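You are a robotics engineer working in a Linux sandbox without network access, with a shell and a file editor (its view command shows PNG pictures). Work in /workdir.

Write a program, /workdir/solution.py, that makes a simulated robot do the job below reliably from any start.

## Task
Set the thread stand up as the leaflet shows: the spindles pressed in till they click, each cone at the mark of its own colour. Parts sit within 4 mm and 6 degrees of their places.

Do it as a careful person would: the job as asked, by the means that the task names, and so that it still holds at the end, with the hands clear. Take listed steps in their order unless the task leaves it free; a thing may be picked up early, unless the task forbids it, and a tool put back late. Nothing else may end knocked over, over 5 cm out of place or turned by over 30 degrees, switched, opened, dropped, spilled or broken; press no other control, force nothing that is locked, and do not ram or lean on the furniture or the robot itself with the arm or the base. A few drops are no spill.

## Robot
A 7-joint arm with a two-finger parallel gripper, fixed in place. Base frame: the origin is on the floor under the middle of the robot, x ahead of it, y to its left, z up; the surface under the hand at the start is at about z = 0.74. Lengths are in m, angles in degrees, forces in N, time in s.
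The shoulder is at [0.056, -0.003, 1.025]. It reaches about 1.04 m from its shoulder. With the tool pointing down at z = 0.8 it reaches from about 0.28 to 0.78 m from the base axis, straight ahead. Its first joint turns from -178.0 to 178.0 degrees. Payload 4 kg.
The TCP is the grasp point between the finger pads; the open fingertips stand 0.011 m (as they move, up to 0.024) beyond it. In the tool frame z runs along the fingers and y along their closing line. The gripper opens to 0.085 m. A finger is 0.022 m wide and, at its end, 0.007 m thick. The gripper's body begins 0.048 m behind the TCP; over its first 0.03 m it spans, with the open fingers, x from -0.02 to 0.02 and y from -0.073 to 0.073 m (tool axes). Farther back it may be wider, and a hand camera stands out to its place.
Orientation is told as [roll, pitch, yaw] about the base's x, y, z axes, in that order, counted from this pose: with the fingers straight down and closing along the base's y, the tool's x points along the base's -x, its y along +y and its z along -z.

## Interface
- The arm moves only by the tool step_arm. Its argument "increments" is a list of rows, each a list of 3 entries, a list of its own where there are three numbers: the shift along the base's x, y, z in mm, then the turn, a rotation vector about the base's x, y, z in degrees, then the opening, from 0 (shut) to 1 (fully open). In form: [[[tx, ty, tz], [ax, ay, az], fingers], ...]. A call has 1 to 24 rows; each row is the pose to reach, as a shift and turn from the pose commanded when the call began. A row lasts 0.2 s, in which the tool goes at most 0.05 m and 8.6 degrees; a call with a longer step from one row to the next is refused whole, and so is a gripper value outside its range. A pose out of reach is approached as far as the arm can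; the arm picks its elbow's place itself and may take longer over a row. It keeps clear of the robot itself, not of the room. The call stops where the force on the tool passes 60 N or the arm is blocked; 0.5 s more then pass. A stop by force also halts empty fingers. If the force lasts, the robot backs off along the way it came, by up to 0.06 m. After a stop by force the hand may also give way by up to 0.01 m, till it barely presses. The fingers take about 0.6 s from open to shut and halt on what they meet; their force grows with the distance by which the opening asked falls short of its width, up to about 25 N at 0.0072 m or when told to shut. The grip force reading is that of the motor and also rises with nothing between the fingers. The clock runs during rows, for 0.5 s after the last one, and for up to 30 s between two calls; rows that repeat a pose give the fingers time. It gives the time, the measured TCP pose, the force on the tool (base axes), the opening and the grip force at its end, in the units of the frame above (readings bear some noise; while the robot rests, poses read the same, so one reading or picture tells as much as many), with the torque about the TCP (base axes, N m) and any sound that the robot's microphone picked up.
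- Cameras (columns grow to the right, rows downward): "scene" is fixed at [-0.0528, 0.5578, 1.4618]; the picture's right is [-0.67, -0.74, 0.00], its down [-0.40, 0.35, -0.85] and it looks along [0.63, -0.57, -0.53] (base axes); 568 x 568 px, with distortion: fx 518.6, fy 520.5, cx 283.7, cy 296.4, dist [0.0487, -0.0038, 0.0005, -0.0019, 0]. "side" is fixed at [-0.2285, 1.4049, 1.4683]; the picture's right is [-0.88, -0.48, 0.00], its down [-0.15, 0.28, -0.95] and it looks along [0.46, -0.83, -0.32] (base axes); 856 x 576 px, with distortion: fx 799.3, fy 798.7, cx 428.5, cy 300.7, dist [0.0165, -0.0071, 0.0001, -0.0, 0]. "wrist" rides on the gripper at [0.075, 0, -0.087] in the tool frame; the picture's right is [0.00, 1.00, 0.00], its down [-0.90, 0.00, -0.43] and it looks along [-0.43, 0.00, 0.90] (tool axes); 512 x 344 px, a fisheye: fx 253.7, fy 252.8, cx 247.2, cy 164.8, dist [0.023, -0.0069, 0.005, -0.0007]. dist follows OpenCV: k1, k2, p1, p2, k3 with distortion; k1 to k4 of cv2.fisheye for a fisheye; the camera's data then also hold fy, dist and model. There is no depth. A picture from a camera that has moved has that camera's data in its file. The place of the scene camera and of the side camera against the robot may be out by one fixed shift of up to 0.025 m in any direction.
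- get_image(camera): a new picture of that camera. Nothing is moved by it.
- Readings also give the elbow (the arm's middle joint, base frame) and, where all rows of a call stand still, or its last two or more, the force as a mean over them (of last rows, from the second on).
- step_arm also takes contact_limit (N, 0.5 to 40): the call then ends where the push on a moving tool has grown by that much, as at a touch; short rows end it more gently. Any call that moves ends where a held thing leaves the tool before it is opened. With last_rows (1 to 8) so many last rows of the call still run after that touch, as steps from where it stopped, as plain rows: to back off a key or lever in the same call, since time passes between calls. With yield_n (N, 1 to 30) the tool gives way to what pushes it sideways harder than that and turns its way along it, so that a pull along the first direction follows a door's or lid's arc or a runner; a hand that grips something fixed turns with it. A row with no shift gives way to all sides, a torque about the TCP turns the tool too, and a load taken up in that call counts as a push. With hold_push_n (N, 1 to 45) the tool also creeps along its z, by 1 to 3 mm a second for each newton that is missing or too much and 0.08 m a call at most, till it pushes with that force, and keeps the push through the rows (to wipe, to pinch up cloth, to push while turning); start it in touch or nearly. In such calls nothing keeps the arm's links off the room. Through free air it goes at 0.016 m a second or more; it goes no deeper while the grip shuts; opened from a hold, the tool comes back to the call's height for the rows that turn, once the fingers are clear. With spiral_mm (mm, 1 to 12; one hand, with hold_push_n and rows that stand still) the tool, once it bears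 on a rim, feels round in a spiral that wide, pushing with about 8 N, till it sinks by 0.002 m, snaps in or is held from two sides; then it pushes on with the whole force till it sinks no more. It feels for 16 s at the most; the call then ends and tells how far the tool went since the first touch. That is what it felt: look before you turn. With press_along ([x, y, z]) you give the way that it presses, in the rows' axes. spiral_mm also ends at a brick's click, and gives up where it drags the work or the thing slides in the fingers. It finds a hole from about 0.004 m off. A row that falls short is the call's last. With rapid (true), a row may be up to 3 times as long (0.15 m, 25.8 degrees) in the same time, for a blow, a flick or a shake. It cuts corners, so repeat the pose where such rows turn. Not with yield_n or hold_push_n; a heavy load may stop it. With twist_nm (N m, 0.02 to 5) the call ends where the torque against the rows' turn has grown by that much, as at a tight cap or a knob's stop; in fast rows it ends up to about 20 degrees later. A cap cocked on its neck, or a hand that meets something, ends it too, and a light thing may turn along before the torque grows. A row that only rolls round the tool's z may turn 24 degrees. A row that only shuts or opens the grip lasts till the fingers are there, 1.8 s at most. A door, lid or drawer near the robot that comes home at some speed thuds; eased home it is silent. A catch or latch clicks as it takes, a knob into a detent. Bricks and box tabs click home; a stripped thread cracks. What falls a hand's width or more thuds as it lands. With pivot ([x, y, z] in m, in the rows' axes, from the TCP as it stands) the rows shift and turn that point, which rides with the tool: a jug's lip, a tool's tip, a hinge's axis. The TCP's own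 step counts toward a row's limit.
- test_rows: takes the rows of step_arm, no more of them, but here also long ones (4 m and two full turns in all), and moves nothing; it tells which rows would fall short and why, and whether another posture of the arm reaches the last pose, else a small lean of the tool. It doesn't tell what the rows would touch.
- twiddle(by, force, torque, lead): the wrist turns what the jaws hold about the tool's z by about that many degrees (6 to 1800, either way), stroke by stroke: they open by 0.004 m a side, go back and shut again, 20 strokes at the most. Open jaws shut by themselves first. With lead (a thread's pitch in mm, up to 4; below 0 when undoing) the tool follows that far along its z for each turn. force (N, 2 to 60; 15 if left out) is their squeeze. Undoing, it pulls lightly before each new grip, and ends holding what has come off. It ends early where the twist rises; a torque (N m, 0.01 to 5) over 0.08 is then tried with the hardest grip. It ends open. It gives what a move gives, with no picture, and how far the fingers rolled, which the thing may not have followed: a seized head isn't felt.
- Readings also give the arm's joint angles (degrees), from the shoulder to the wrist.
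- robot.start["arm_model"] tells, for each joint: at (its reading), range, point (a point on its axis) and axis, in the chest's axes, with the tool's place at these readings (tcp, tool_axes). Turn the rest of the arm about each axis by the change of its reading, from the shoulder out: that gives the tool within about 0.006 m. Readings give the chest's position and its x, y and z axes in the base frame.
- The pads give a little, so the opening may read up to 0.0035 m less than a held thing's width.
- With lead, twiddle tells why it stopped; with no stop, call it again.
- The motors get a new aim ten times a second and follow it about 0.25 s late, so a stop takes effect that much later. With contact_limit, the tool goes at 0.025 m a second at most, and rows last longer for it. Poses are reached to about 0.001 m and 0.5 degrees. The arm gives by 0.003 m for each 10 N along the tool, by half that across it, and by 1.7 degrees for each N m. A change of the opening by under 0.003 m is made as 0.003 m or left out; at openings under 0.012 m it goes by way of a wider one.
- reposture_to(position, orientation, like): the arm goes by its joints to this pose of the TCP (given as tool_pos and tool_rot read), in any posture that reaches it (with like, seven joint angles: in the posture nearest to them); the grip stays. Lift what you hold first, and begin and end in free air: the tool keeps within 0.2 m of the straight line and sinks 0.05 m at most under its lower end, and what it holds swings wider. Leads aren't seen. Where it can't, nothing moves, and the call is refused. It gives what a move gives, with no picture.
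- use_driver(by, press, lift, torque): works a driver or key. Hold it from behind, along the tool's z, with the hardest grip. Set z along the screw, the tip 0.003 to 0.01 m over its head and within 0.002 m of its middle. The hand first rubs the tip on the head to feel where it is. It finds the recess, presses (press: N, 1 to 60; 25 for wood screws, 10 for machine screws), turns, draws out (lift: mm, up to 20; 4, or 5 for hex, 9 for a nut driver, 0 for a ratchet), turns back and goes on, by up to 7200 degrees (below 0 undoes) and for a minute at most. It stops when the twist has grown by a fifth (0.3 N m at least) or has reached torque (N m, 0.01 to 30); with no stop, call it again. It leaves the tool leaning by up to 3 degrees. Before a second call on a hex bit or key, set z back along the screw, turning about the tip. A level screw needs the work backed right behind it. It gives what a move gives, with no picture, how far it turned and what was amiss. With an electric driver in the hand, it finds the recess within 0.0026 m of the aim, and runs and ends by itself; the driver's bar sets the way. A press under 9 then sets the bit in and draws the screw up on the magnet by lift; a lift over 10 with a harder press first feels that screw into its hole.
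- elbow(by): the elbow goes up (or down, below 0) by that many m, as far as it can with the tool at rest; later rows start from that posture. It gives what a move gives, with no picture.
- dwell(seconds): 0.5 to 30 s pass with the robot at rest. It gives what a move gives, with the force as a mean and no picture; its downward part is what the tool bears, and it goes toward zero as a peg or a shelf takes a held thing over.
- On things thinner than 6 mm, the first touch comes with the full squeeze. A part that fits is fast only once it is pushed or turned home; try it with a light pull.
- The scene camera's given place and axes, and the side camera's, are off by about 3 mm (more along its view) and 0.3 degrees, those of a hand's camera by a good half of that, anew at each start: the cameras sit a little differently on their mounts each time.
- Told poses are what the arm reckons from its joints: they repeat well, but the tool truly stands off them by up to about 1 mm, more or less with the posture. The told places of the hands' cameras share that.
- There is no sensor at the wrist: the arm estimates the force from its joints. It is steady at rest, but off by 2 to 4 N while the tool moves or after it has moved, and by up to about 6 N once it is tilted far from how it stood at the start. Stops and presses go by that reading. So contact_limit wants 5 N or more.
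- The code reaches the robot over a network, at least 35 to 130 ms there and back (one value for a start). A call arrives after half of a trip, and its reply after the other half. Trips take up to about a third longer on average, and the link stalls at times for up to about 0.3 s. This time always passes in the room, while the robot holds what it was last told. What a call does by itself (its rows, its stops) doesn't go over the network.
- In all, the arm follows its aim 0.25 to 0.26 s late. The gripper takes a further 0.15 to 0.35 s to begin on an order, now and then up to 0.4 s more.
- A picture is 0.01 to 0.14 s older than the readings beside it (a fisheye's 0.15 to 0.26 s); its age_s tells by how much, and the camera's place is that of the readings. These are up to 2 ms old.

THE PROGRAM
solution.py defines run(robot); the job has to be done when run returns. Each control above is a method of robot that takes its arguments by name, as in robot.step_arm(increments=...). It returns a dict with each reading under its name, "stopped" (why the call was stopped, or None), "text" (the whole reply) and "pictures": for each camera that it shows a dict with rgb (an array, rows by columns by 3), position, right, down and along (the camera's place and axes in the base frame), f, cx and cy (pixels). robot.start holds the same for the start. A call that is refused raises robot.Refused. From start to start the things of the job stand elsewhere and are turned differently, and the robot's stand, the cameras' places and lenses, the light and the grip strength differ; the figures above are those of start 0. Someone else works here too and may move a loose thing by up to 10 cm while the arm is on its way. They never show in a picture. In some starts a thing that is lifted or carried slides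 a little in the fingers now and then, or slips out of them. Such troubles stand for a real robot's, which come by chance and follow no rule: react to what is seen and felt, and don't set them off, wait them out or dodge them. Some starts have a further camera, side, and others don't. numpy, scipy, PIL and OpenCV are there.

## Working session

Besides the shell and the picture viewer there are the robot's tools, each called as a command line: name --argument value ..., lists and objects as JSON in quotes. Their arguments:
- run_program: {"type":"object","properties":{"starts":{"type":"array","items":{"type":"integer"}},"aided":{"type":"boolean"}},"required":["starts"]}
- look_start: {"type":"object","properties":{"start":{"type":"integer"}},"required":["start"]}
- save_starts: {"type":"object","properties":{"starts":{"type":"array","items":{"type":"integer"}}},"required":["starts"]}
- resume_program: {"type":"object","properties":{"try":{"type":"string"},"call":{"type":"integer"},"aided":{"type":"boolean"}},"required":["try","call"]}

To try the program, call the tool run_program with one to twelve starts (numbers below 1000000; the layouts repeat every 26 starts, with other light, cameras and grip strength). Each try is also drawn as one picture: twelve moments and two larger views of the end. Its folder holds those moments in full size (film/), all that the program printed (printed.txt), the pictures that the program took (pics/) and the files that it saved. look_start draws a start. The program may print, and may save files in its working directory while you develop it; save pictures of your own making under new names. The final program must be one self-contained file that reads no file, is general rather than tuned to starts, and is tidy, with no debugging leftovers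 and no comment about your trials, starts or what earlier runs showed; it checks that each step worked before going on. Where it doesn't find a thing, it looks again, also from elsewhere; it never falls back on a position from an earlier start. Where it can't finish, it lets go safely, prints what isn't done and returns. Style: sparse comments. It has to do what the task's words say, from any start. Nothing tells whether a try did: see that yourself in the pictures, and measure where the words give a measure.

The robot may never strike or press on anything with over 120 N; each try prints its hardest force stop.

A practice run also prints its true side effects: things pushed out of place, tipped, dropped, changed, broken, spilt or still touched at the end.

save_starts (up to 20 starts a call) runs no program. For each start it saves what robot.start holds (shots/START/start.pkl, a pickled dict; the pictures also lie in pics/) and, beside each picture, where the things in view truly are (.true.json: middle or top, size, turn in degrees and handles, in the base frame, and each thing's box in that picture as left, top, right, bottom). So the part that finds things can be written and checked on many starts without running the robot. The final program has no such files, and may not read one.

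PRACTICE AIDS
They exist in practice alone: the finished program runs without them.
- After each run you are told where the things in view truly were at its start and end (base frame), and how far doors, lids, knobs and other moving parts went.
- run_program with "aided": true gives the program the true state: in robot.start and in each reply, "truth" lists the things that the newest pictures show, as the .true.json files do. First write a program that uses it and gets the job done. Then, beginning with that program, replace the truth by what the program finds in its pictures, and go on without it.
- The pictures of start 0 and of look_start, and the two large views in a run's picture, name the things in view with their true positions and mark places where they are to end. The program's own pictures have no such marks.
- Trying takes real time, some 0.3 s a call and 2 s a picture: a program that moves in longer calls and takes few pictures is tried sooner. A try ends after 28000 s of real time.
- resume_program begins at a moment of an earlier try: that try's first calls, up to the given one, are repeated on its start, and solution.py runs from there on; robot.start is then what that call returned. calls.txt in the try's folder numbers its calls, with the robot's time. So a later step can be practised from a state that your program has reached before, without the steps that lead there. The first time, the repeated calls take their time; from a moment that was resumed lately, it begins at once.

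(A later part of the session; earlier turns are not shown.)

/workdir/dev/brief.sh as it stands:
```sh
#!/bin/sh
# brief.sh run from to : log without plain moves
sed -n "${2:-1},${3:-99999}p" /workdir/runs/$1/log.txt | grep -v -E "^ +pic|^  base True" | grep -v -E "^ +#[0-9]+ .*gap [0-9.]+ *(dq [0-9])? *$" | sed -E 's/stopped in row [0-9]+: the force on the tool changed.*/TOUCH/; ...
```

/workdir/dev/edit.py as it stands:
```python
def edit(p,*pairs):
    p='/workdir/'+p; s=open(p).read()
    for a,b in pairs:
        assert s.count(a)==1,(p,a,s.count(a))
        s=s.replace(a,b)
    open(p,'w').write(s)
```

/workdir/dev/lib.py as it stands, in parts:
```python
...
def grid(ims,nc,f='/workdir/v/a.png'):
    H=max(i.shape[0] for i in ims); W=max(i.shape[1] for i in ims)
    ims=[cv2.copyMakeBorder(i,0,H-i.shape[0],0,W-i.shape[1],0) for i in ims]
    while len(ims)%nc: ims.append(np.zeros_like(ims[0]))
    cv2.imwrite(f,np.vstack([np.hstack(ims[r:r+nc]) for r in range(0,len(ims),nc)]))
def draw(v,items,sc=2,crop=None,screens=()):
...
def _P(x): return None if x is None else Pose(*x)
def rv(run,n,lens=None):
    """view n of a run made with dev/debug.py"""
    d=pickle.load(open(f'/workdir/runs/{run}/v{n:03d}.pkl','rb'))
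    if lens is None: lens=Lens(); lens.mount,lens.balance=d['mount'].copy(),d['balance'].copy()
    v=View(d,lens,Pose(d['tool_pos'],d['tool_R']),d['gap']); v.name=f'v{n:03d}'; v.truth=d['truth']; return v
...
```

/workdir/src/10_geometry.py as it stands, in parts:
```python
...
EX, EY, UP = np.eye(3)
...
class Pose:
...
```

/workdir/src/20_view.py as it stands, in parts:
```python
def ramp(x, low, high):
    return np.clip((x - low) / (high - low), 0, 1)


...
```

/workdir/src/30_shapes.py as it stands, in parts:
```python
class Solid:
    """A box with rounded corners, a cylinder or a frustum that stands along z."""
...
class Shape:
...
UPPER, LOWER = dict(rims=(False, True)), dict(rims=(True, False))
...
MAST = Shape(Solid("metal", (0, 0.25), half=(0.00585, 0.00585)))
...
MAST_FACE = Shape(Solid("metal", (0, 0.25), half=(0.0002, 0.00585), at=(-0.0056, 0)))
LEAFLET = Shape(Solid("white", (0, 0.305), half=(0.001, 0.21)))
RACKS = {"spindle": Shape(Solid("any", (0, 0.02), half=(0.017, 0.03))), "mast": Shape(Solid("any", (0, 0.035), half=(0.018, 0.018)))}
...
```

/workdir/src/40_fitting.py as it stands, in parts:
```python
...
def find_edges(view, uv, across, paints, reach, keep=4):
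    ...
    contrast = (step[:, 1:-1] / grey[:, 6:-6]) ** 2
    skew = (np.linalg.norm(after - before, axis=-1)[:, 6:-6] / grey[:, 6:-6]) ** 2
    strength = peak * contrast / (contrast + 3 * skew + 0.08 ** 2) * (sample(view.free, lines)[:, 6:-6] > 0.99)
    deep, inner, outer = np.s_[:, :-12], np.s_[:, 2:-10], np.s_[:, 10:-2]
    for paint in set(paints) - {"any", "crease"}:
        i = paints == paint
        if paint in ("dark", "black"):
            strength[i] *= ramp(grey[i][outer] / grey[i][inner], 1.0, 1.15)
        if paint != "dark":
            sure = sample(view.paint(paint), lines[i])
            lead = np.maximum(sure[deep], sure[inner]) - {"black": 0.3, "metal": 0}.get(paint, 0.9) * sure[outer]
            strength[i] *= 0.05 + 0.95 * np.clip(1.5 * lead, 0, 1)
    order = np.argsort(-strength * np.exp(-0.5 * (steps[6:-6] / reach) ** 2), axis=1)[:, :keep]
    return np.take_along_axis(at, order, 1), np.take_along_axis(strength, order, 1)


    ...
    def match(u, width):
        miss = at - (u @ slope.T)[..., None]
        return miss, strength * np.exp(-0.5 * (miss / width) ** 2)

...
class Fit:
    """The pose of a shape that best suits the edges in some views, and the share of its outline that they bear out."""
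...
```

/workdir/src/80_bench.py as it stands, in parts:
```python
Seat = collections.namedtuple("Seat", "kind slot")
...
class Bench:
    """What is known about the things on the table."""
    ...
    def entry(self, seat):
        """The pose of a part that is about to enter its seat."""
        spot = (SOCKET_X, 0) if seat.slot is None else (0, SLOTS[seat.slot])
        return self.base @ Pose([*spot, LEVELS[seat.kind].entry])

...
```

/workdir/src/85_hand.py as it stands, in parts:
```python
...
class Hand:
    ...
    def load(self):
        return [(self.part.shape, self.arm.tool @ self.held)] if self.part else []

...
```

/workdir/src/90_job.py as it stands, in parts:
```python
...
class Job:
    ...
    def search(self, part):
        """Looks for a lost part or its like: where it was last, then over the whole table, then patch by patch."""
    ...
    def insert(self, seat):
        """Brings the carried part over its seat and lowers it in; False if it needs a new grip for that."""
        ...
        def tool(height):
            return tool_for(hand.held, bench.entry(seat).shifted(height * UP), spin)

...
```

```bash
cd /workdir && for r in 7 10 12 17 18 32 34 40; do echo "#### $r"; a=$(grep -n "== inspect" runs/014_start$r/log.txt | head -1 | cut -d: -f1); dev/brief.sh 014_start$r $a | grep -E "track (mast|guide)|==|SETB" | head -8; done; cat dev/lib.py
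```

```text
#### 7
== inspect call 451
 track mast proof 0.58 by 0.56,0.56,0.68 at 670.0,-100.1,886.2 tilt 0.1 yaw 1.4 ERR -1.0,-0.1,1.2 tt 1 trueyaw 0.0 
 track guide proof 0.56 by 0.55,0.55,0.59 at 639.7,-99.8,1003.0 tilt 1.9 yaw -0.1 ERR -0.3,0.2,-0.0 tt 4 trueyaw 0.0 
== mount mast ('mast', None) try 2 t 681.7 call 459
 track mast proof 0.16 by 0.26,0.12 at 671.7,-100.0,886.2 tilt 0.7 yaw -0.8 ERR 0.7,-0.0,1.2 tt 1 trueyaw 0.0 LOST
!! SETBACK the mast is not where it was seen call 465
== search mast call 466
== mount mast ('mast', None) try 3 t 704.8 call 473
#### 10
== inspect call 441
 track mast proof 0.58 by 0.55,0.59,0.60 at 670.6,-100.4,883.8 tilt 0.2 yaw 2.2 ERR -0.4,-0.4,-1.2 tt 1 trueyaw 0.0 
 track guide proof 0.59 by 0.59,0.60,0.56 at 638.7,-100.2,1003.3 tilt 2.1 yaw 0.2 ERR -1.3,-0.2,0.3 tt 4 trueyaw 0.0 
== let_go call 449
#### 12
== inspect call 430
 track mast proof 0.63 by 0.58,0.63,0.65 at 673.7,-99.9,881.7 tilt 0.1 yaw 1.2 ERR 2.7,0.1,-3.3 tt 1 trueyaw 0.0 
 track guide proof 0.55 by 0.54,0.54,0.56 at 640.5,-99.9,1001.9 tilt 1.8 yaw 0.1 ERR 0.5,0.1,-1.1 tt 4 trueyaw 0.0 
== let_go call 438
#### 17
== inspect call 556
 track mast proof 0.57 by 0.55,0.60,0.56 at 674.1,-99.1,885.1 tilt 0.3 yaw 0.9 ERR 3.1,0.9,0.1 tt 1 trueyaw 0.0 
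 track guide proof 0.60 by 0.60,0.62,0.59 at 640.6,-98.7,1002.5 tilt 2.0 yaw 0.2 ERR 0.6,1.3,-0.5 tt 4 trueyaw 0.0 
== let_go call 564
#### 18
== inspect call 495
 track mast proof 0.57 by 0.62,0.45,0.59 at 668.8,-151.2,886.0 tilt 0.1 yaw -0.2 ERR -2.2,-1.2,1.0 tt 1 trueyaw 0.0 
 track guide proof 0.62 by 0.64,0.62,0.60 at 639.0,-151.2,1002.9 tilt 2.1 yaw -0.1 ERR -1.0,-0.2,-0.1 tt 4 trueyaw 0.0 
== mount mast ('mast', None) try 2 t 788.5 call 503
 track mast proof 0.14 by 0.28,0.09 at 670.7,-151.3,886.5 tilt 0.7 yaw -2.0 ERR -0.3,-1.3,1.5 tt 1 trueyaw 0.0 LOST
!! SETBACK the mast is not where it was seen call 509
== search mast call 510
== mount mast ('mast', None) try 3 t 807.7 call 517
#### 32
== inspect call 428
 track mast proof 0.55 by 0.56,0.60,0.50 at 674.5,-100.4,884.5 tilt 0.1 yaw 0.2 ERR 3.5,-0.4,-0.5 tt 1 trueyaw 0.0 
 track guide proof 0.60 by 0.60,0.57,0.61 at 639.1,-100.7,1002.2 tilt 2.0 yaw -0.0 ERR -0.9,-0.7,-0.8 tt 4 trueyaw 0.0 
== let_go call 436
#### 34
== inspect call 416
 track mast proof 0.56 by 0.53,0.56,0.62 at 670.9,-150.0,884.5 tilt 0.1 yaw 0.3 ERR -0.1,-0.0,-0.5 tt 1 trueyaw 0.0 
 track guide proof 0.58 by 0.56,0.59,0.58 at 640.4,-150.2,1002.8 tilt 2.2 yaw 0.1 ERR 0.4,-0.2,-0.2 tt 4 trueyaw 0.0 
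== mount mast ('mast', None) try 2 t 634.7 call 424
 track mast proof 0.15 by 0.30,0.09 at 674.1,-150.1,882.6 tilt 0.3 yaw 0.2 ERR 3.1,-0.1,-2.4 tt 1 trueyaw 0.0 LOST
!! SETBACK the mast is not where it was seen call 430
== search mast call 431
== mount mast ('mast', None) try 3 t 654.6 call 438
#### 40
== inspect call 479
 track mast proof 0.54 by 0.42,0.65,0.54 at 676.5,1.3,883.6 tilt 0.3 yaw 94.3 ERR 5.5,1.3,-1.4 tt 1 trueyaw 90.0 
 track guide proof 0.51 by 0.49,0.51,0.52 at 640.9,0.7,1002.3 tilt 1.5 yaw 0.3 ERR 0.9,0.7,-0.7 tt 4 trueyaw 0.0 
== let_go call 486
import glob,pickle,sys,os,time
for _f in sorted(glob.glob('/workdir/src/*.py')): exec(compile(open(_f).read(),_f,'exec'))
np.set_printoptions(precision=2,suppress=True,linewidth=170)
def rpy(r): return Rotation.from_euler('xyz',r,degrees=True).as_matrix()@TOOL_DOWN
def loadv(f,lens):
    p=pickle.load(open(f,'rb')); v=View(p,lens,Pose(p['tool_pos'],rpy(p['tool_rot'])),p.get('gap',0.085)); v.name=os.path.basename(f)[:-4]; v.truth=[t for t in (p.get('truth') or []) if 'centre' in t]; return v
def startv(i,lens):
    s=pickle.load(open(f'/workdir/shots/{i}/start.pkl','rb')); return View(s['pictures']['wrist'],lens,Pose(s['tool_pos'],rpy(s['tool_rot'])),s['finger_gap'])
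def img(v,sc=1): 
    return cv2.resize(np.clip(v.rgb/v.level*170,0,255).astype(np.uint8)[...,::-1].copy(),None,fx=sc,fy=sc,interpolation=cv2.INTER_CUBIC)
def grid(ims,nc,f='/workdir/v/a.png'):
    H=max(i.shape[0] for i in ims); W=max(i.shape[1] for i in ims)
    ims=[cv2.copyMakeBorder(i,0,H-i.shape[0],0,W-i.shape[1],0) for i in ims]
    while len(ims)%nc: ims.append(np.zeros_like(ims[0]))
    cv2.imwrite(f,np.vstack([np.hstack(ims[r:r+nc]) for r in range(0,len(ims),nc)]))
def draw(v,items,sc=2,crop=None,screens=()):
    im=img(v,sc); U=[]
    for sh,po in items:
        P,uv,ac,ln,pa=outline(sh,po,v,screens); U.append(uv)
        for q,p in zip(uv,pa): cv2.circle(im,tuple(np.round(((q+0.5)*sc-0.5)*16).astype(int)),12,(255,0,0) if p=='crease' else (0,255,0),-1,cv2.LINE_AA,4)
    if crop:
        U=np.vstack(U); c=((U.min(0)+U.max(0))/2*sc).astype(int) if len(U) else np.array([256,172])*sc; w,h=crop
        x=int(np.clip(c[0]-w//2,0,im.shape[1]-w)); y=int(np.clip(c[1]-h//2,0,im.shape[0]-h)); im=im[y:y+h,x:x+w].copy()
    cv2.putText(im,getattr(v,'name',''),(3,14),0,0.5,(0,0,255),1)
    return im
def lens_for(st):
    L=Lens(); d=pickle.load(open('/workdir/dev/lens.pk','rb'))[st]; L.mount,L.balance=d[0].copy(),d[1].copy(); return L,Pose(*d[2])
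NAMES={'spool spindle':'spindle','felt pad':'pad','cone holder':'holder','guide mast':'mast','thread guide':'guide','pink thread cone':'cone','teal thread cone':'cone','yellow thread cone':'cone'}
HEIGHT=dict(spindle=.094,pad=.006,holder=.045,mast=.25,guide=.024,cone=.108)
def tpose(t):
    k=NAMES[t['name']]; R=rot_z(t.get('yaw',0)+90); p=np.array(t['centre'],float)-[0,0,HEIGHT[k]/2]
    if k=='guide': p=p+R@[0.0285,0,0]
    return Pose(p,R)
STARTS=(0,1,2,3,4,5,9,14)
KINDS=['spindle']*3+['pad']*3+['holder']*3+['cone']*3+['mast','guide']
def grasp_cases(kind,sts=STARTS,tags='abc'):
    for st in sts:
        L,b=lens_for(st)
        for f in sorted(glob.glob(f'/workdir/runs/007_start{st}/??_?c.pkl')):
            n=int(os.path.basename(f)[:2])
            if KINDS[n]!=kind: continue
            V=[loadv(f[:-5]+t+'.pkl',L) for t in tags]; c=loadv(f,L); 
            T=[t for t in c.truth if NAMES.get(t['name'])==kind]
            if not T: continue
            t=min(T,key=lambda t:norm(np.array(t['centre'])[:2]-c.tool.p[:2]))
            if t.get('tilt',0)>3: continue
            for v in V: v.name=f'{st}/'+v.name
            yield [t['name'].split()[0] if kind=='cone' else 'pink',tpose(t),V,L]
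_S={'base':BASE,'spindle':SPINDLE,'pad':PAD,'holder':HOLDER,'mast':MAST,'guide':guide_shape(COLOURS),**{c:cone_shape(c) for c in COLOURS}}
def make(kind,col='pink'): return _S[col if kind=='cone' else kind]
def _P(x): return None if x is None else Pose(*x)
def rv(run,n,lens=None):
    """view n of a run made with dev/debug.py"""
    d=pickle.load(open(f'/workdir/runs/{run}/v{n:03d}.pkl','rb'))
    if lens is None: lens=Lens(); lens.mount,lens.balance=d['mount'].copy(),d['balance'].copy()
    v=View(d,lens,Pose(d['tool_pos'],d['tool_R']),d['gap']); v.name=f'v{n:03d}'; v.truth=d['truth']; return v
def bench_of(v):
    d=v.shot; B=Bench(); B.base,B.leaflet,B.colours=_P(d['base']),_P(d['leaflet']),COLOURS
    for k,c,p in d['parts']: P=Part(k,make(k,c),c); P.pose=_P(p); B.parts.append(P)
    B.mounted={Seat(*s):B.parts[i] for s,i in d['mounted'].items()}; return B
def items_of(v):
    B=bench_of(v); it=B.things(); h=v.shot['held']
    if h: it.append((B.parts[h[0]].shape,v.tool@_P(h[1])))
    return it
```

```bash
cd /workdir; ls runs/014_start7 | grep -v "^v[0-9]"
```

```text
calls.txt
film
film.png
log.txt
pics
printed.txt
solution.py
```

```bash
cd /workdir && cat > dev/t40.py <<'E'
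exec(open('/workdir/dev/lib.py').read())
import re
def mast_views(run):
    out=[]
    for f in sorted(glob.glob(f'/workdir/runs/{run}/v*.pkl')):
        n=int(f[-7:-4]); d=pickle.load(open(f,'rb'))
        if d['held'] and d['parts'][d['held'][0]][0]=='mast': out.append(n)
    return out
if __name__=='__main__':
    ims=[]
    for run in ('014_start12','014_start17','014_start18'):
        N=mast_views(run); print(run,N)
        for n in N[:3]:
            v=rv(run,n); h=v.shot['held']
            ims.append(draw(v,[(MAST,v.tool@_P(h[2]))],sc=2)[0:688,330:670])
    grid(ims,5)
E
python3 dev/t40.py
```

```text
014_start12 [124, 125, 126]
014_start17 [163, 164, 165, 166, 167, 168, 169]
014_start18 [156, 157, 158, 159, 160]
```

View /workdir/v/a.png

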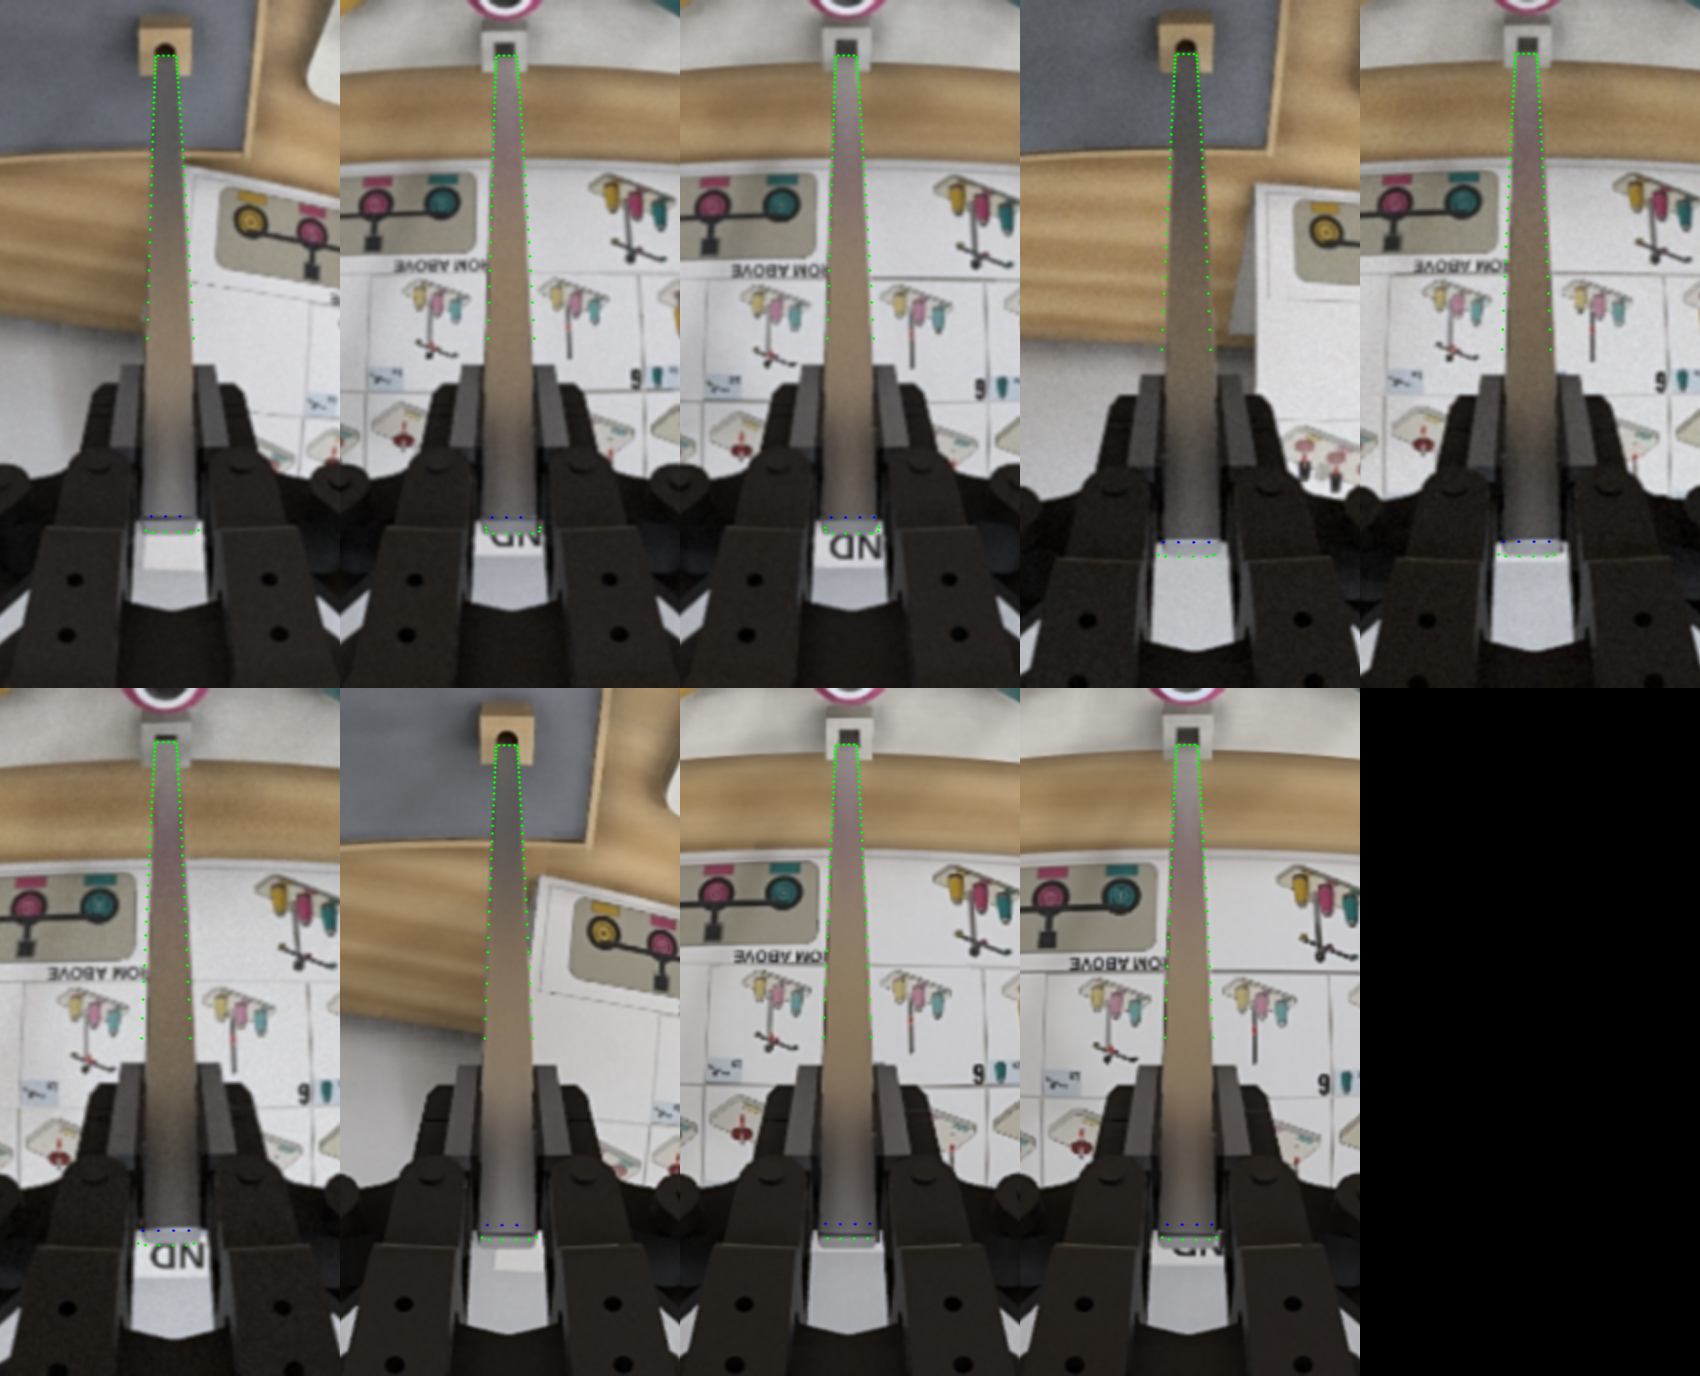

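```bash
cd /workdir && python3 - <<'E'
import sys; sys.path.insert(0,'dev')
from edit import edit
edit('src/40_fitting.py',('''        if paint != "dark":
''','''        if paint == "bright":
            strength[i] *= ramp(grey[i][inner] / grey[i][outer], 1.0, 1.15)
        elif paint != "dark":
'''))
edit('src/30_shapes.py',('''LEAFLET = ''','''# seen from the fingers, the mast's foot is lighter than the hole under it and its top end darker than what lies beyond
HELD_MAST = Shape(Solid("bright", (0, 0.002), half=(0.00585, 0.00585), **LOWER),
                  Solid("metal", (0.002, 0.248), half=(0.00585, 0.00585), rims=(False, False)),
                  Solid("dark", (0.248, 0.25), half=(0.00585, 0.00585), **UPPER))
LEAFLET = '''))
E
cat > dev/t41.py <<'E'
exec(open('/workdir/dev/t40.py').read().split("if __name__")[0])
runs=[f'014_start{s}' for s in (7,10,12,17,18,32,34,40)]+[f'009_start{s}' for s in (0,1,14,15,20,6,8,9)]+['012_start1','013_start1']
cache='/workdir/dev/mastviews.pk'
if not os.path.exists(cache): pickle.dump({r:mast_views(r) for r in runs},open(cache,'wb'))
MV=pickle.load(open(cache,'rb'))
def fit(v,shape,sw,sl):
    h=v.shot['held']; pose=v.tool@_P(h[2]); closing=v.tool.R@EY
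    axes=np.column_stack([np.cross(closing,pose.axis),closing,pose.axis])
    return Fit(shape,pose,[v],(0.0008,0.0004,sl),(0.4,sw,0.01),axes,pose@(h[3]*UP)),pose
for r in runs:
    for n in MV[r]:
        v=rv(r,n); T=[t for t in v.truth if t['name']=='guide mast']
        if not T: continue
        t=T[0]; s=f"{r[1:3]}/{r[9:]:2} {n:3} tt{t.get('tilt',0):2}"
        for sh,sw,sl in ((None,0,0),(MAST,2.5,0.004),(HELD_MAST,2.5,0.004),(HELD_MAST,1.0,0.003)):
            f,p0=fit(v,sh or MAST,sw or 1,sl or 1e-3); p=f.pose if sh else p0
            e=(p@MAST.middle-t['centre'])*1e3; s+=f" |{e[0]:5.1f}{e[2]:5.1f} t{p.tilt:3.1f}"
        print(s)
E
python3 dev/t41.py
```

```text
14/7  140 tt 0 |  1.3 -0.0 t0.0 |  1.0  0.4 t0.1 |  1.0  0.4 t0.2 |  1.1  0.4 t0.2
14/7  141 tt 0 |  1.2 -0.5 t0.1 |  1.2 -0.0 t0.1 |  1.1 -0.1 t0.1 |  1.1 -0.1 t0.1
14/7  142 tt 0 |  0.9  0.2 t0.1 | -0.1 -2.9 t0.5 |  1.0  0.5 t0.2 |  1.0  0.5 t0.2
14/10 131 tt 0 | -0.3  1.4 t0.7 | -1.0  0.4 t0.2 | -1.0  0.4 t0.3 | -1.0  0.4 t0.3
14/10 132 tt 0 |  0.4  1.4 t0.3 | -0.7  4.3 t0.5 | -0.3  1.0 t0.2 | -0.3  1.0 t0.2
14/10 133 tt 0 | -0.2  1.1 t0.8 | -0.8  1.2 t0.5 | -0.8  1.2 t0.6 | -0.8  1.2 t0.6
14/12 124 tt 0 |  1.0 -0.9 t0.3 |  1.2 -0.4 t0.5 |  1.1 -0.3 t0.6 |  1.1 -0.3 t0.6
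14/12 125 tt 0 |  0.7 -1.2 t0.1 | -2.5 -4.1 t1.6 |  0.5 -0.5 t0.2 |  0.5 -0.5 t0.2
14/12 126 tt 2 |  1.3 -0.9 t1.5 | -3.1 -0.9 t1.0 |  1.2 -0.3 t1.5 |  1.2 -0.3 t1.5
14/17 163 tt 0 |  2.1  0.3 t0.3 |  1.7  0.1 t0.2 |  1.7 -0.1 t0.2 |  1.7 -0.0 t0.2
14/17 164 tt 0 |  1.4  0.2 t0.4 |  0.9  0.2 t0.2 |  0.9  0.1 t0.3 |  0.9  0.1 t0.3
14/17 165 tt 0 |  1.5  0.3 t0.4 | -0.1  7.5 t0.5 |  1.0 -0.1 t0.3 |  1.0 -0.1 t0.3
14/17 166 tt 1 |  3.5 -0.6 t0.8 |  0.4  0.5 t0.9 |  0.4  0.6 t0.9 |  0.3  0.6 t0.8
14/17 167 tt 0 |  4.2 -1.5 t1.6 |  1.8 -2.8 t0.4 |  1.8 -2.8 t0.4 |  1.8 -2.8 t0.4
14/17 168 tt 3 |  8.1 -1.9 t1.2 |  0.8  0.3 t2.8 |  2.4  0.4 t1.9 |  3.5  0.5 t1.1
14/17 169 tt 1 |  6.7 -1.9 t3.9 | -0.2 -0.0 t0.2 | -0.2  0.0 t0.2 |  2.0  0.2 t1.6
14/18 156 tt 0 |  1.4 -2.0 t0.1 |  0.6  0.2 t0.4 |  0.6  0.2 t0.5 |  0.6  0.3 t0.5
14/18 157 tt 0 |  1.9 -2.4 t0.4 | -2.6 -0.1 t2.2 |  1.1  0.1 t0.2 |  1.2  0.1 t0.2
14/18 158 tt 2 |  1.5 -2.5 t2.4 | -3.4 -3.1 t0.2 |  0.5 -0.0 t2.2 |  0.5 -0.0 t2.2
14/18 159 tt 0 |  5.9 -4.1 t2.4 |  0.4 -0.1 t0.4 |  0.5 -0.1 t0.4 |  0.4 -0.0 t0.4
14/18 160 tt 0 |  5.3 -3.2 t2.4 | -0.5 -1.8 t0.7 |  0.2  0.7 t0.4 |  0.2  0.7 t0.4
14/32 132 tt 0 |  1.6 -3.1 t0.2 |  0.4 -0.4 t0.4 |  0.5 -0.4 t0.5 |  0.5 -0.4 t0.5
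14/32 133 tt 0 |  2.1 -2.6 t0.3 | -1.8 -3.0 t1.8 |  1.5 -2.9 t0.3 |  1.5 -2.9 t0.3
14/32 134 tt 2 |  2.0 -2.2 t2.0 |  1.5 -3.0 t2.0 |  0.9  0.4 t1.6 |  1.0  0.4 t1.7
14/34 129 tt 0 |  1.7 -0.6 t0.4 |  1.4 -0.5 t0.4 |  1.4 -0.5 t0.4 |  1.4 -0.5 t0.4
14/34 130 tt 0 |  2.0  0.3 t0.2 |  1.3  3.2 t0.3 |  1.7  0.3 t0.1 |  1.7  0.3 t0.1
14/34 131 tt 0 |  2.0 -0.1 t0.1 |  0.8  0.1 t0.6 |  1.9  0.1 t0.2 |  1.9  0.1 t0.2
14/40 141 tt 0 | -0.1  0.9 t0.3 |  0.9  0.6 t0.4 |  0.9  0.6 t0.4 |  0.9  0.6 t0.4
14/40 142 tt 0 |  0.2  1.2 t0.2 |  0.6  0.3 t0.1 |  0.6  0.4 t0.0 |  0.6  0.4 t0.1
14/40 143 tt 0 | -0.4  1.2 t0.2 |  0.3  0.7 t0.2 |  0.3  0.7 t0.2 |  0.3  0.7 t0.2
09/0  122 tt 0 | -0.4  0.4 t0.4 |  0.3  0.3 t0.2 |  0.3  0.3 t0.2 |  0.3  0.2 t0.2
09/0  123 tt 0 |  0.3  0.3 t0.1 | -3.4 -0.1 t2.0 |  0.4  0.0 t0.2 |  0.3  0.0 t0.2
09/0  124 tt 2 |  0.2 -0.1 t1.7 |  0.1 -0.1 t1.9 |  0.1 -0.1 t1.9 |  0.1 -0.1 t1.9
09/1  123 tt 0 |  0.0 -1.7 t0.5 |  0.3 -1.8 t0.4 |  0.3 -1.7 t0.4 |  0.3 -1.7 t0.4
09/1  124 tt 0 |  0.3 -1.7 t0.2 | -0.1 -1.6 t0.1 | -0.1 -1.2 t0.2 | -0.1 -1.2 t0.2
09/1  125 tt 0 |  0.1 -0.9 t0.2 | -0.8 -4.4 t0.4 | -4.2 -0.7 t2.5 |  0.0 -0.4 t0.2
09/15 130 tt 0 | -0.7  0.6 t0.2 | -0.2  0.4 t0.2 | -0.1  0.4 t0.3 | -0.1  0.4 t0.3
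09/15 131 tt 0 | -0.7  0.8 t0.3 | -4.7  4.5 t2.4 | -1.0  0.4 t0.2 | -1.0  0.4 t0.2
09/15 132 tt 2 | -0.7  0.7 t2.1 | -0.7  1.0 t2.3 | -0.6  0.9 t2.4 | -0.6  0.9 t2.3
09/20 123 tt 0 |  0.5  0.0 t0.1 |  0.6  0.4 t0.2 |  0.6  0.4 t0.2 |  0.6  0.4 t0.2
09/20 124 tt 0 |  0.5 -0.5 t0.4 |  0.6 -0.1 t0.3 |  0.5 -0.0 t0.3 |  0.5 -0.0 t0.3
09/20 125 tt 0 |  1.0 -1.0 t0.4 | -0.1 -0.7 t0.8 |  1.2 -0.6 t0.2 |  1.2 -0.6 t0.3
09/9  119 tt 0 |  2.8 -2.5 t0.3 |  1.8 -0.7 t0.3 |  1.9 -0.8 t0.2 |  1.9 -0.8 t0.2
09/9  120 tt 0 |  1.8 -1.6 t0.6 |  0.7  0.1 t0.1 |  0.7  0.0 t0.2 |  0.7  0.0 t0.2
09/9  121 tt 0 |  1.8 -1.8 t0.6 | -0.6  0.3 t0.6 |  0.6  0.2 t0.2 |  0.6  0.2 t0.2
13/1   16 tt 0 |  0.8 -0.3 t0.1 |  1.0 -0.5 t0.3 |  1.0 -0.4 t0.3 |  1.0 -0.4 t0.3
13/1   17 tt80 |  3.8159.9 t0.4 | -0.5160.0 t2.6 | -5.3159.6 t5.2 |  3.1159.7 t0.8
13/1   32 tt81 |  0.1 -2.6 t98.3 |  0.2 -7.5 t95.7 |  0.1 -7.3 t95.8 |  0.4 -3.2 t98.1
13/1   33 tt93 | -0.5 10.1 t92.5 | -0.0 -2.2 t86.2 |  1.1 -7.1 t83.5 | -0.2  4.5 t90.2
13/1   45 tt90 |  0.2 -0.7 t90.0 |  1.8 -5.5 t85.5 |  1.8 -5.6 t85.4 |  1.0 -4.2 t87.9
13/1   46 tt176 |  0.8  1.1 t4.5 |  0.5  1.2 t4.1 |  0.4  1.3 t4.2 |  0.3  1.2 t4.4
13/1   47 tt179 |  0.4  0.5 t0.6 |  0.4  0.8 t0.3 |  0.3  0.8 t0.1 |  0.2  0.7 t0.2
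```

```bash
cd /workdir && cat > dev/t42.py <<'E'
exec(open('/workdir/dev/lib.py').read())
import re
# control error at the foot: second look over the seat, with the held pose and base known before the move
for st in (7,10,12,17,18,32,34,40):
    run=f'014_start{st}'; L=open(f'/workdir/runs/{run}/log.txt').read().split('\n'); pics=[]; out=[]
    for i,l in enumerate(L):
        m=re.match(r' +pic v(\d+)',l)
        if m: pics.append(int(m[1]))
        if l.startswith('== mount'): seat=Seat(*eval(re.search(r'\(.*\)',l)[0]))
        if l.startswith(' sink from entry') and seat.kind in('mast','spindle','guide'):
            d=pickle.load(open(f'/workdir/runs/{run}/v{pics[-1]:03d}.pkl','rb')); B=Bench(); B.base=_P(d['base'])
            e=((Pose(d['tool_pos'],d['tool_R'])@_P(d['held'][1])).p-B.entry(seat).p)*1e3
            nxt=[x for x in L[i+1:i+9]]; k=next(j for j,x in enumerate(L[i+1:]) if x.startswith(' sink '))
            sp=any('spiral' in x for x in L[i+1:i+1+k])
            out.append(f"{seat.kind[:2]} {e[0]:.1f},{e[1]:.1f}{' SP' if sp else ''}")
    print(st,' | '.join(out))
E
python3 dev/t42.py
```

```text
7 sp 0.1,-0.0 | sp 0.2,0.1 | sp 0.1,-0.4 | ma 0.1,0.2 | gu 0.3,0.7
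10 sp -0.1,0.4 | sp 0.0,-0.4 SP | sp -0.6,0.3 SP | ma 0.5,-0.0 | gu 0.3,0.3
12 sp -0.4,0.0 | sp -0.3,0.2 | sp -0.0,0.1 SP | ma -0.6,-0.9 SP | gu 0.2,0.2
17 sp -0.8,-0.1 | sp 0.1,0.4 | sp -0.5,0.2 | ma 0.4,0.3 SP | ma -1.0,-0.7 SP | ma -1.6,0.7 | gu -0.5,-0.4
18 sp 0.1,-0.8 | sp -0.0,-0.1 | sp -0.3,0.3 | ma -1.0,-0.3 SP | ma -1.7,-1.6 | gu 0.0,-0.1
32 sp -0.5,-0.2 | sp -0.1,-0.0 | sp -0.3,0.2 SP | ma -1.0,0.4 | gu -0.1,0.3
34 sp -0.4,-0.2 | sp -0.5,-0.2 | sp 0.1,0.1 | ma -1.4,0.4 | gu -0.4,0.4
40 sp -0.5,-0.7 | sp 0.1,-0.0 SP | sp -0.1,0.2 | ma -0.3,-0.6 | gu 0.2,0.4
```

```bash
cd /workdir && for r in 7 10 12 17 18 32 34 40; do echo -n "$r: "; grep -E -A1 "gap 5[45]\.[0-9]" runs/014_start$r/log.txt | grep -oE "gap (4[0-9]|5[0-3])\.[0-9].{0,30}" | tr -s ' ' | tr '\n' ';'; echo; done; grep -h "SETBACK" runs/014_start*/log.txt | sed -E 's/ call [0-9]+//' | sort | uniq -c
```

```text
7: gap 46.7 stopped in row 2: the held ;gap 45.2 stopped in row 2: the held ;gap 46.7 stopped in row 5: the held ;gap 46.4 ;gap 46.7 ;
10: gap 47.3 ;gap 46.8 ;gap 47.3 stopped in row 2: the held ;
12: gap 47.2 ;gap 46.8 ;gap 47.6 ;
17: gap 47.1 ;gap 46.5 ;gap 46.8 ;
18: gap 46.8 ;gap 47.6 ;gap 47.6 ;
32: gap 46.4 ;gap 46.8 ;gap 46.4 ;
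34: gap 46.4 ;gap 47.2 stopped in row 2: the held ;gap 47.2 ;
40: gap 46.8 ;gap 47.9 stopped in row 2: the held ;gap 47.6 stopped in row 2: the held ;
      1 !! SETBACK the guide is not where it was seen
      2 !! SETBACK the holder is not where it was seen
      1 !! SETBACK the holder slipped from the fingers
      3 !! SETBACK the mast is not where it was seen
      4 !! SETBACK the pad slipped from the fingers
      2 !! SETBACK the pink cone cannot be gripped where it is
      2 !! SETBACK the pink cone slipped from the fingers
```

```bash
cd /workdir && for r in 7 10 12 17 18 32 34 40; do grep -n -B14 "pad slipped" runs/014_start$r/log.txt | sed "s/^/$r:/" | cut -c1-175 | grep -v "pic v"; done; grep -n -B6 -A3 "cannot be gripped" runs/014_start*/log.txt | cut -c1-200 | grep -v "pic v"
```

```text
7:231-      #150 t268 step 529.7,236.5,821.4 r 2,-20,59 F -0,1,-0 gap 65.6    
7:233-  track pad proof 0.49 by 0.47,0.52 len 282,318 at 530.7,241.0,758.9 tilt 0.7 ERR 0.7,0.0,0.9 truetilt 0 
7:234-      #152 t269 step 528.3,237.1,822.8 r 0,-19,60 F 0,-1,-1 gap 65.6    
7:235-      #153 t272 step 528.5,237.0,771.7 r 0,-19,60 F -0,1,-0 gap 65.6 {'contact_limit': 8}   
7:237-  track pad proof 0.53 by 0.49,0.50,0.68 len 282,318,368 at 531.0,241.1,758.6 tilt 0.1 ERR 1.0,0.1,0.6 truetilt 0 
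7:238-      #155 t273 step 528.4,237.2,771.8 r 0,-19,60 F -0,-0,-1 gap 54.7    
7:239-      #156 t276 step 528.5,237.1,772.1 r 0,-19,60 F -1,2,-2 gap 45.2   stopped in row 2: the held thing left the tool; the commanded pose is  
7:240-      #157 t277 step 528.6,237.0,822.5 r 0,-19,60 F -0,0,-1 gap 47.9    
7:242-  load False sup 0.02 foot moved 0.0,0.0,0.0 at 531.0,241.1,809.0 tilt 0.8 ERR 1.0,0.1,51.0 truetilt 0 foot 531.0,241.1,806.0
7:243-      #159 t279 step 528.5,236.6,822.1 r 0,-19,60 F 0,1,-1 gap 66.0    
7:244:!! SETBACK the pad slipped from the fingers call 159
7:--
7:260-      #171 t302 step 546.5,315.3,819.8 r 1,-20,60 F -0,1,-2 gap 66.0    
7:262-  track pad proof 0.53 by 0.52,0.54 len 285,321 at 548.0,319.4,758.1 tilt 0.1 ERR 1.0,0.4,0.1 truetilt 0 
7:263-      #173 t303 step 545.3,314.8,821.9 r 0,-20,60 F -1,-0,-2 gap 66.0    
7:264-      #174 t305 step 545.2,315.2,771.4 r 0,-20,60 F -1,1,0 gap 66.0 {'contact_limit': 8}   
7:266-  track pad proof 0.55 by 0.52,0.53,0.63 len 286,322,368 at 547.6,319.0,759.0 tilt 0.5 ERR 0.6,0.0,1.0 truetilt 0 
7:267-      #176 t307 step 545.2,315.3,771.6 r 0,-20,60 F -1,1,0 gap 54.7    
7:268-      #177 t309 step 546.0,315.6,771.6 r -0,-20,60 F 1,1,-0 gap 54.4   stopped in row 2: the held thing left the tool; the commanded pose is  
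7:269-      #178 t310 step 545.7,315.7,821.0 r -0,-20,60 F -1,1,-2 gap 46.7   stopped in row 5: the held thing left the tool; the commanded pose is  
7:270-      #179 t311 step 545.8,315.7,821.0 r -0,-20,60 F -0,1,-2 gap 46.7    
7:272-  load False sup 0.04 foot moved 0.0,0.0,0.0 at 547.7,319.0,808.4 tilt 0.2 ERR 0.7,-0.0,50.4 truetilt 0 foot 547.8,319.0,805.4
7:273-      #181 t313 step 545.8,315.7,821.1 r -0,-20,60 F -1,1,-2 gap 65.6    
7:274:!! SETBACK the pad slipped from the fingers call 181
12:309-      #206 t363 step 544.5,315.8,770.9 r 0,-20,60 F 0,0,-0 gap 66.8 {'contact_limit': 8}   
12:311-  track pad proof 0.50 by 0.40,0.50,0.59 len 271,304,350 at 547.3,319.9,758.2 tilt 0.4 ERR 0.3,-0.1,0.2 truetilt 0 
12:312-      #208 t365 step 544.6,315.9,771.3 r 0,-20,60 F 0,0,-0 gap 54.7    
12:313-      #209 t367 step 544.7,315.8,771.7 r 0,-20,60 F 0,0,0 gap 47.6    
12:314-      #210 t368 step 545.2,315.6,821.4 r 0,-20,60 F 0,0,1 gap 47.2    
12:316-  load True sup 0.70 foot moved -0.1,-0.4,0.5 at 548.1,319.9,807.4 tilt 0.3 ERR 0.1,-0.1,-0.6 truetilt 0 foot 548.1,319.9,804.4
12:317-      #212 t370 step 544.5,316.1,901.5 r 0,-20,60 F 1,-0,1 gap 47.2    
12:318-      #213 t373 repo 609.7,-2.1,901.2 r 0,-20,30 F 1,-0,1 gap 46.3   the held thing left the tool; the commanded pose is now the measured o dq 1
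12:319-      #214 t374 step 609.8,-2.0,901.5 r 0,-20,30 F 1,-1,1 gap 46.3    
12:321-  load False sup 0.01 foot moved -0.1,-0.4,0.5 at 614.4,0.3,887.5 tilt 0.3 ERR 0.4,1.3,124.5 truetilt 0 foot 614.4,0.3,884.5
12:322-      #216 t376 step 609.8,-2.0,901.4 r 0,-20,30 F 1,-0,1 gap 66.4    
12:323:!! SETBACK the pad slipped from the fingers call 216
34:270- sink from base 615.2,-149.8,739.8
34:271-      #179 t312 step 610.2,-150.6,852.0 r 0,-21,10 F 0,-2,-2 gap 47.2    
34:273-  load True sup 0.48 foot moved 0.3,0.3,0.3 at 615.2,-149.4,839.3 tilt 9.0 ERR 0.2,-0.4,0.3 truetilt 10 foot 614.7,-149.5,836.3
34:274-      #181 t313 step 609.7,-151.1,849.8 r 0,-21,10 F 1,-1,-1 gap 47.2    
34:276-  load True sup 0.49 foot moved 0.0,0.0,0.0 at 614.1,-149.7,837.6 tilt 10.7 head 18 ERR 0.1,0.3,0.6 truetilt 11 foot 613.5,-149.9,834.7
34:277-      #183 t315 step 609.1,-151.5,847.1 r 0,-21,10 F 1,-1,-1 gap 46.8    
34:279-  load True sup 0.67 foot moved 0.2,-0.2,0.3 at 613.3,-150.3,834.7 tilt 7.8 ERR -0.7,-0.3,0.7 truetilt 7 foot 612.9,-150.4,831.7
34:280-      #185 t316 step 607.7,-151.8,842.1 r 0,-21,10 F 0,-1,-1 gap 46.8    
34:282-  load False sup 0.01 foot moved 0.2,-0.2,0.3 at 611.9,-150.6,829.7 tilt 7.8 ERR -2.1,-0.6,66.7 truetilt 0 foot 611.5,-150.7,826.7
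34:283-      #187 t318 step 607.8,-151.8,842.1 r 0,-21,10 F 0,-1,-1 gap 66.8    
34:284:!! SETBACK the pad slipped from the fingers call 187
runs/014_start17/log.txt-499-  base True 614.7,-98.4,739.5 0.10 sup 0.84 len 953,866
runs/014_start17/log.txt-500-  track holder proof 0.42 by 0.41,0.46 len 186,165 at 615.0,1.8,787.7 tilt 0.2 ERR 1.0,1.8,-0.3 truetilt 0 
runs/014_start17/log.txt-501- done Seat(kind='holder', slot=2) True clicked False
runs/014_start17/log.txt-502-== mount pink cone ('cone', 1) try 1 t 517.7 call 331
runs/014_start17/log.txt-503-      #332 t519 step 597.6,37.3,926.8 r -0,-15,20 F 0,-1,0 gap 66.3    
runs/014_start17/log.txt:504:!! SETBACK the pink cone cannot be gripped where it is call 332
runs/014_start17/log.txt-505-      #333 t522 step 598.0,37.4,967.4 r -0,-15,20 F -1,-1,-0 gap 66.3    
runs/014_start17/log.txt-506-== search pink cone call 333
runs/014_start17/log.txt-507-      #334 t524 step 598.0,37.4,967.3 r -0,-15,20 F -1,-2,-0 gap 85.3    
--
runs/014_start18/log.txt-519-  base True 613.9,-150.9,739.7 -0.08 sup 0.84 len 971,869
runs/014_start18/log.txt-520-  track holder proof 0.45 by 0.45,0.47 len 182,162 at 614.3,-50.8,788.5 tilt 0.0 ERR -0.7,-0.8,0.5 truetilt 0 
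runs/014_start18/log.txt-521- done Seat(kind='holder', slot=2) True clicked False
runs/014_start18/log.txt-522-== mount pink cone ('cone', 1) try 1 t 570.6 call 352
runs/014_start18/log.txt-523-      #353 t572 step 597.1,-14.4,929.3 r 0,-15,20 F 1,0,-2 gap 65.6    
runs/014_start18/log.txt:524:!! SETBACK the pink cone cannot be gripped where it is call 353
runs/014_start18/log.txt-525-      #354 t575 step 596.6,-14.5,969.4 r 0,-15,20 F -1,0,-4 gap 65.6    
runs/014_start18/log.txt-526-== search pink cone call 354
runs/014_start18/log.txt-527-      #355 t576 step 596.6,-14.5,969.4 r 0,-15,20 F -1,0,-4 gap 85.2    
```

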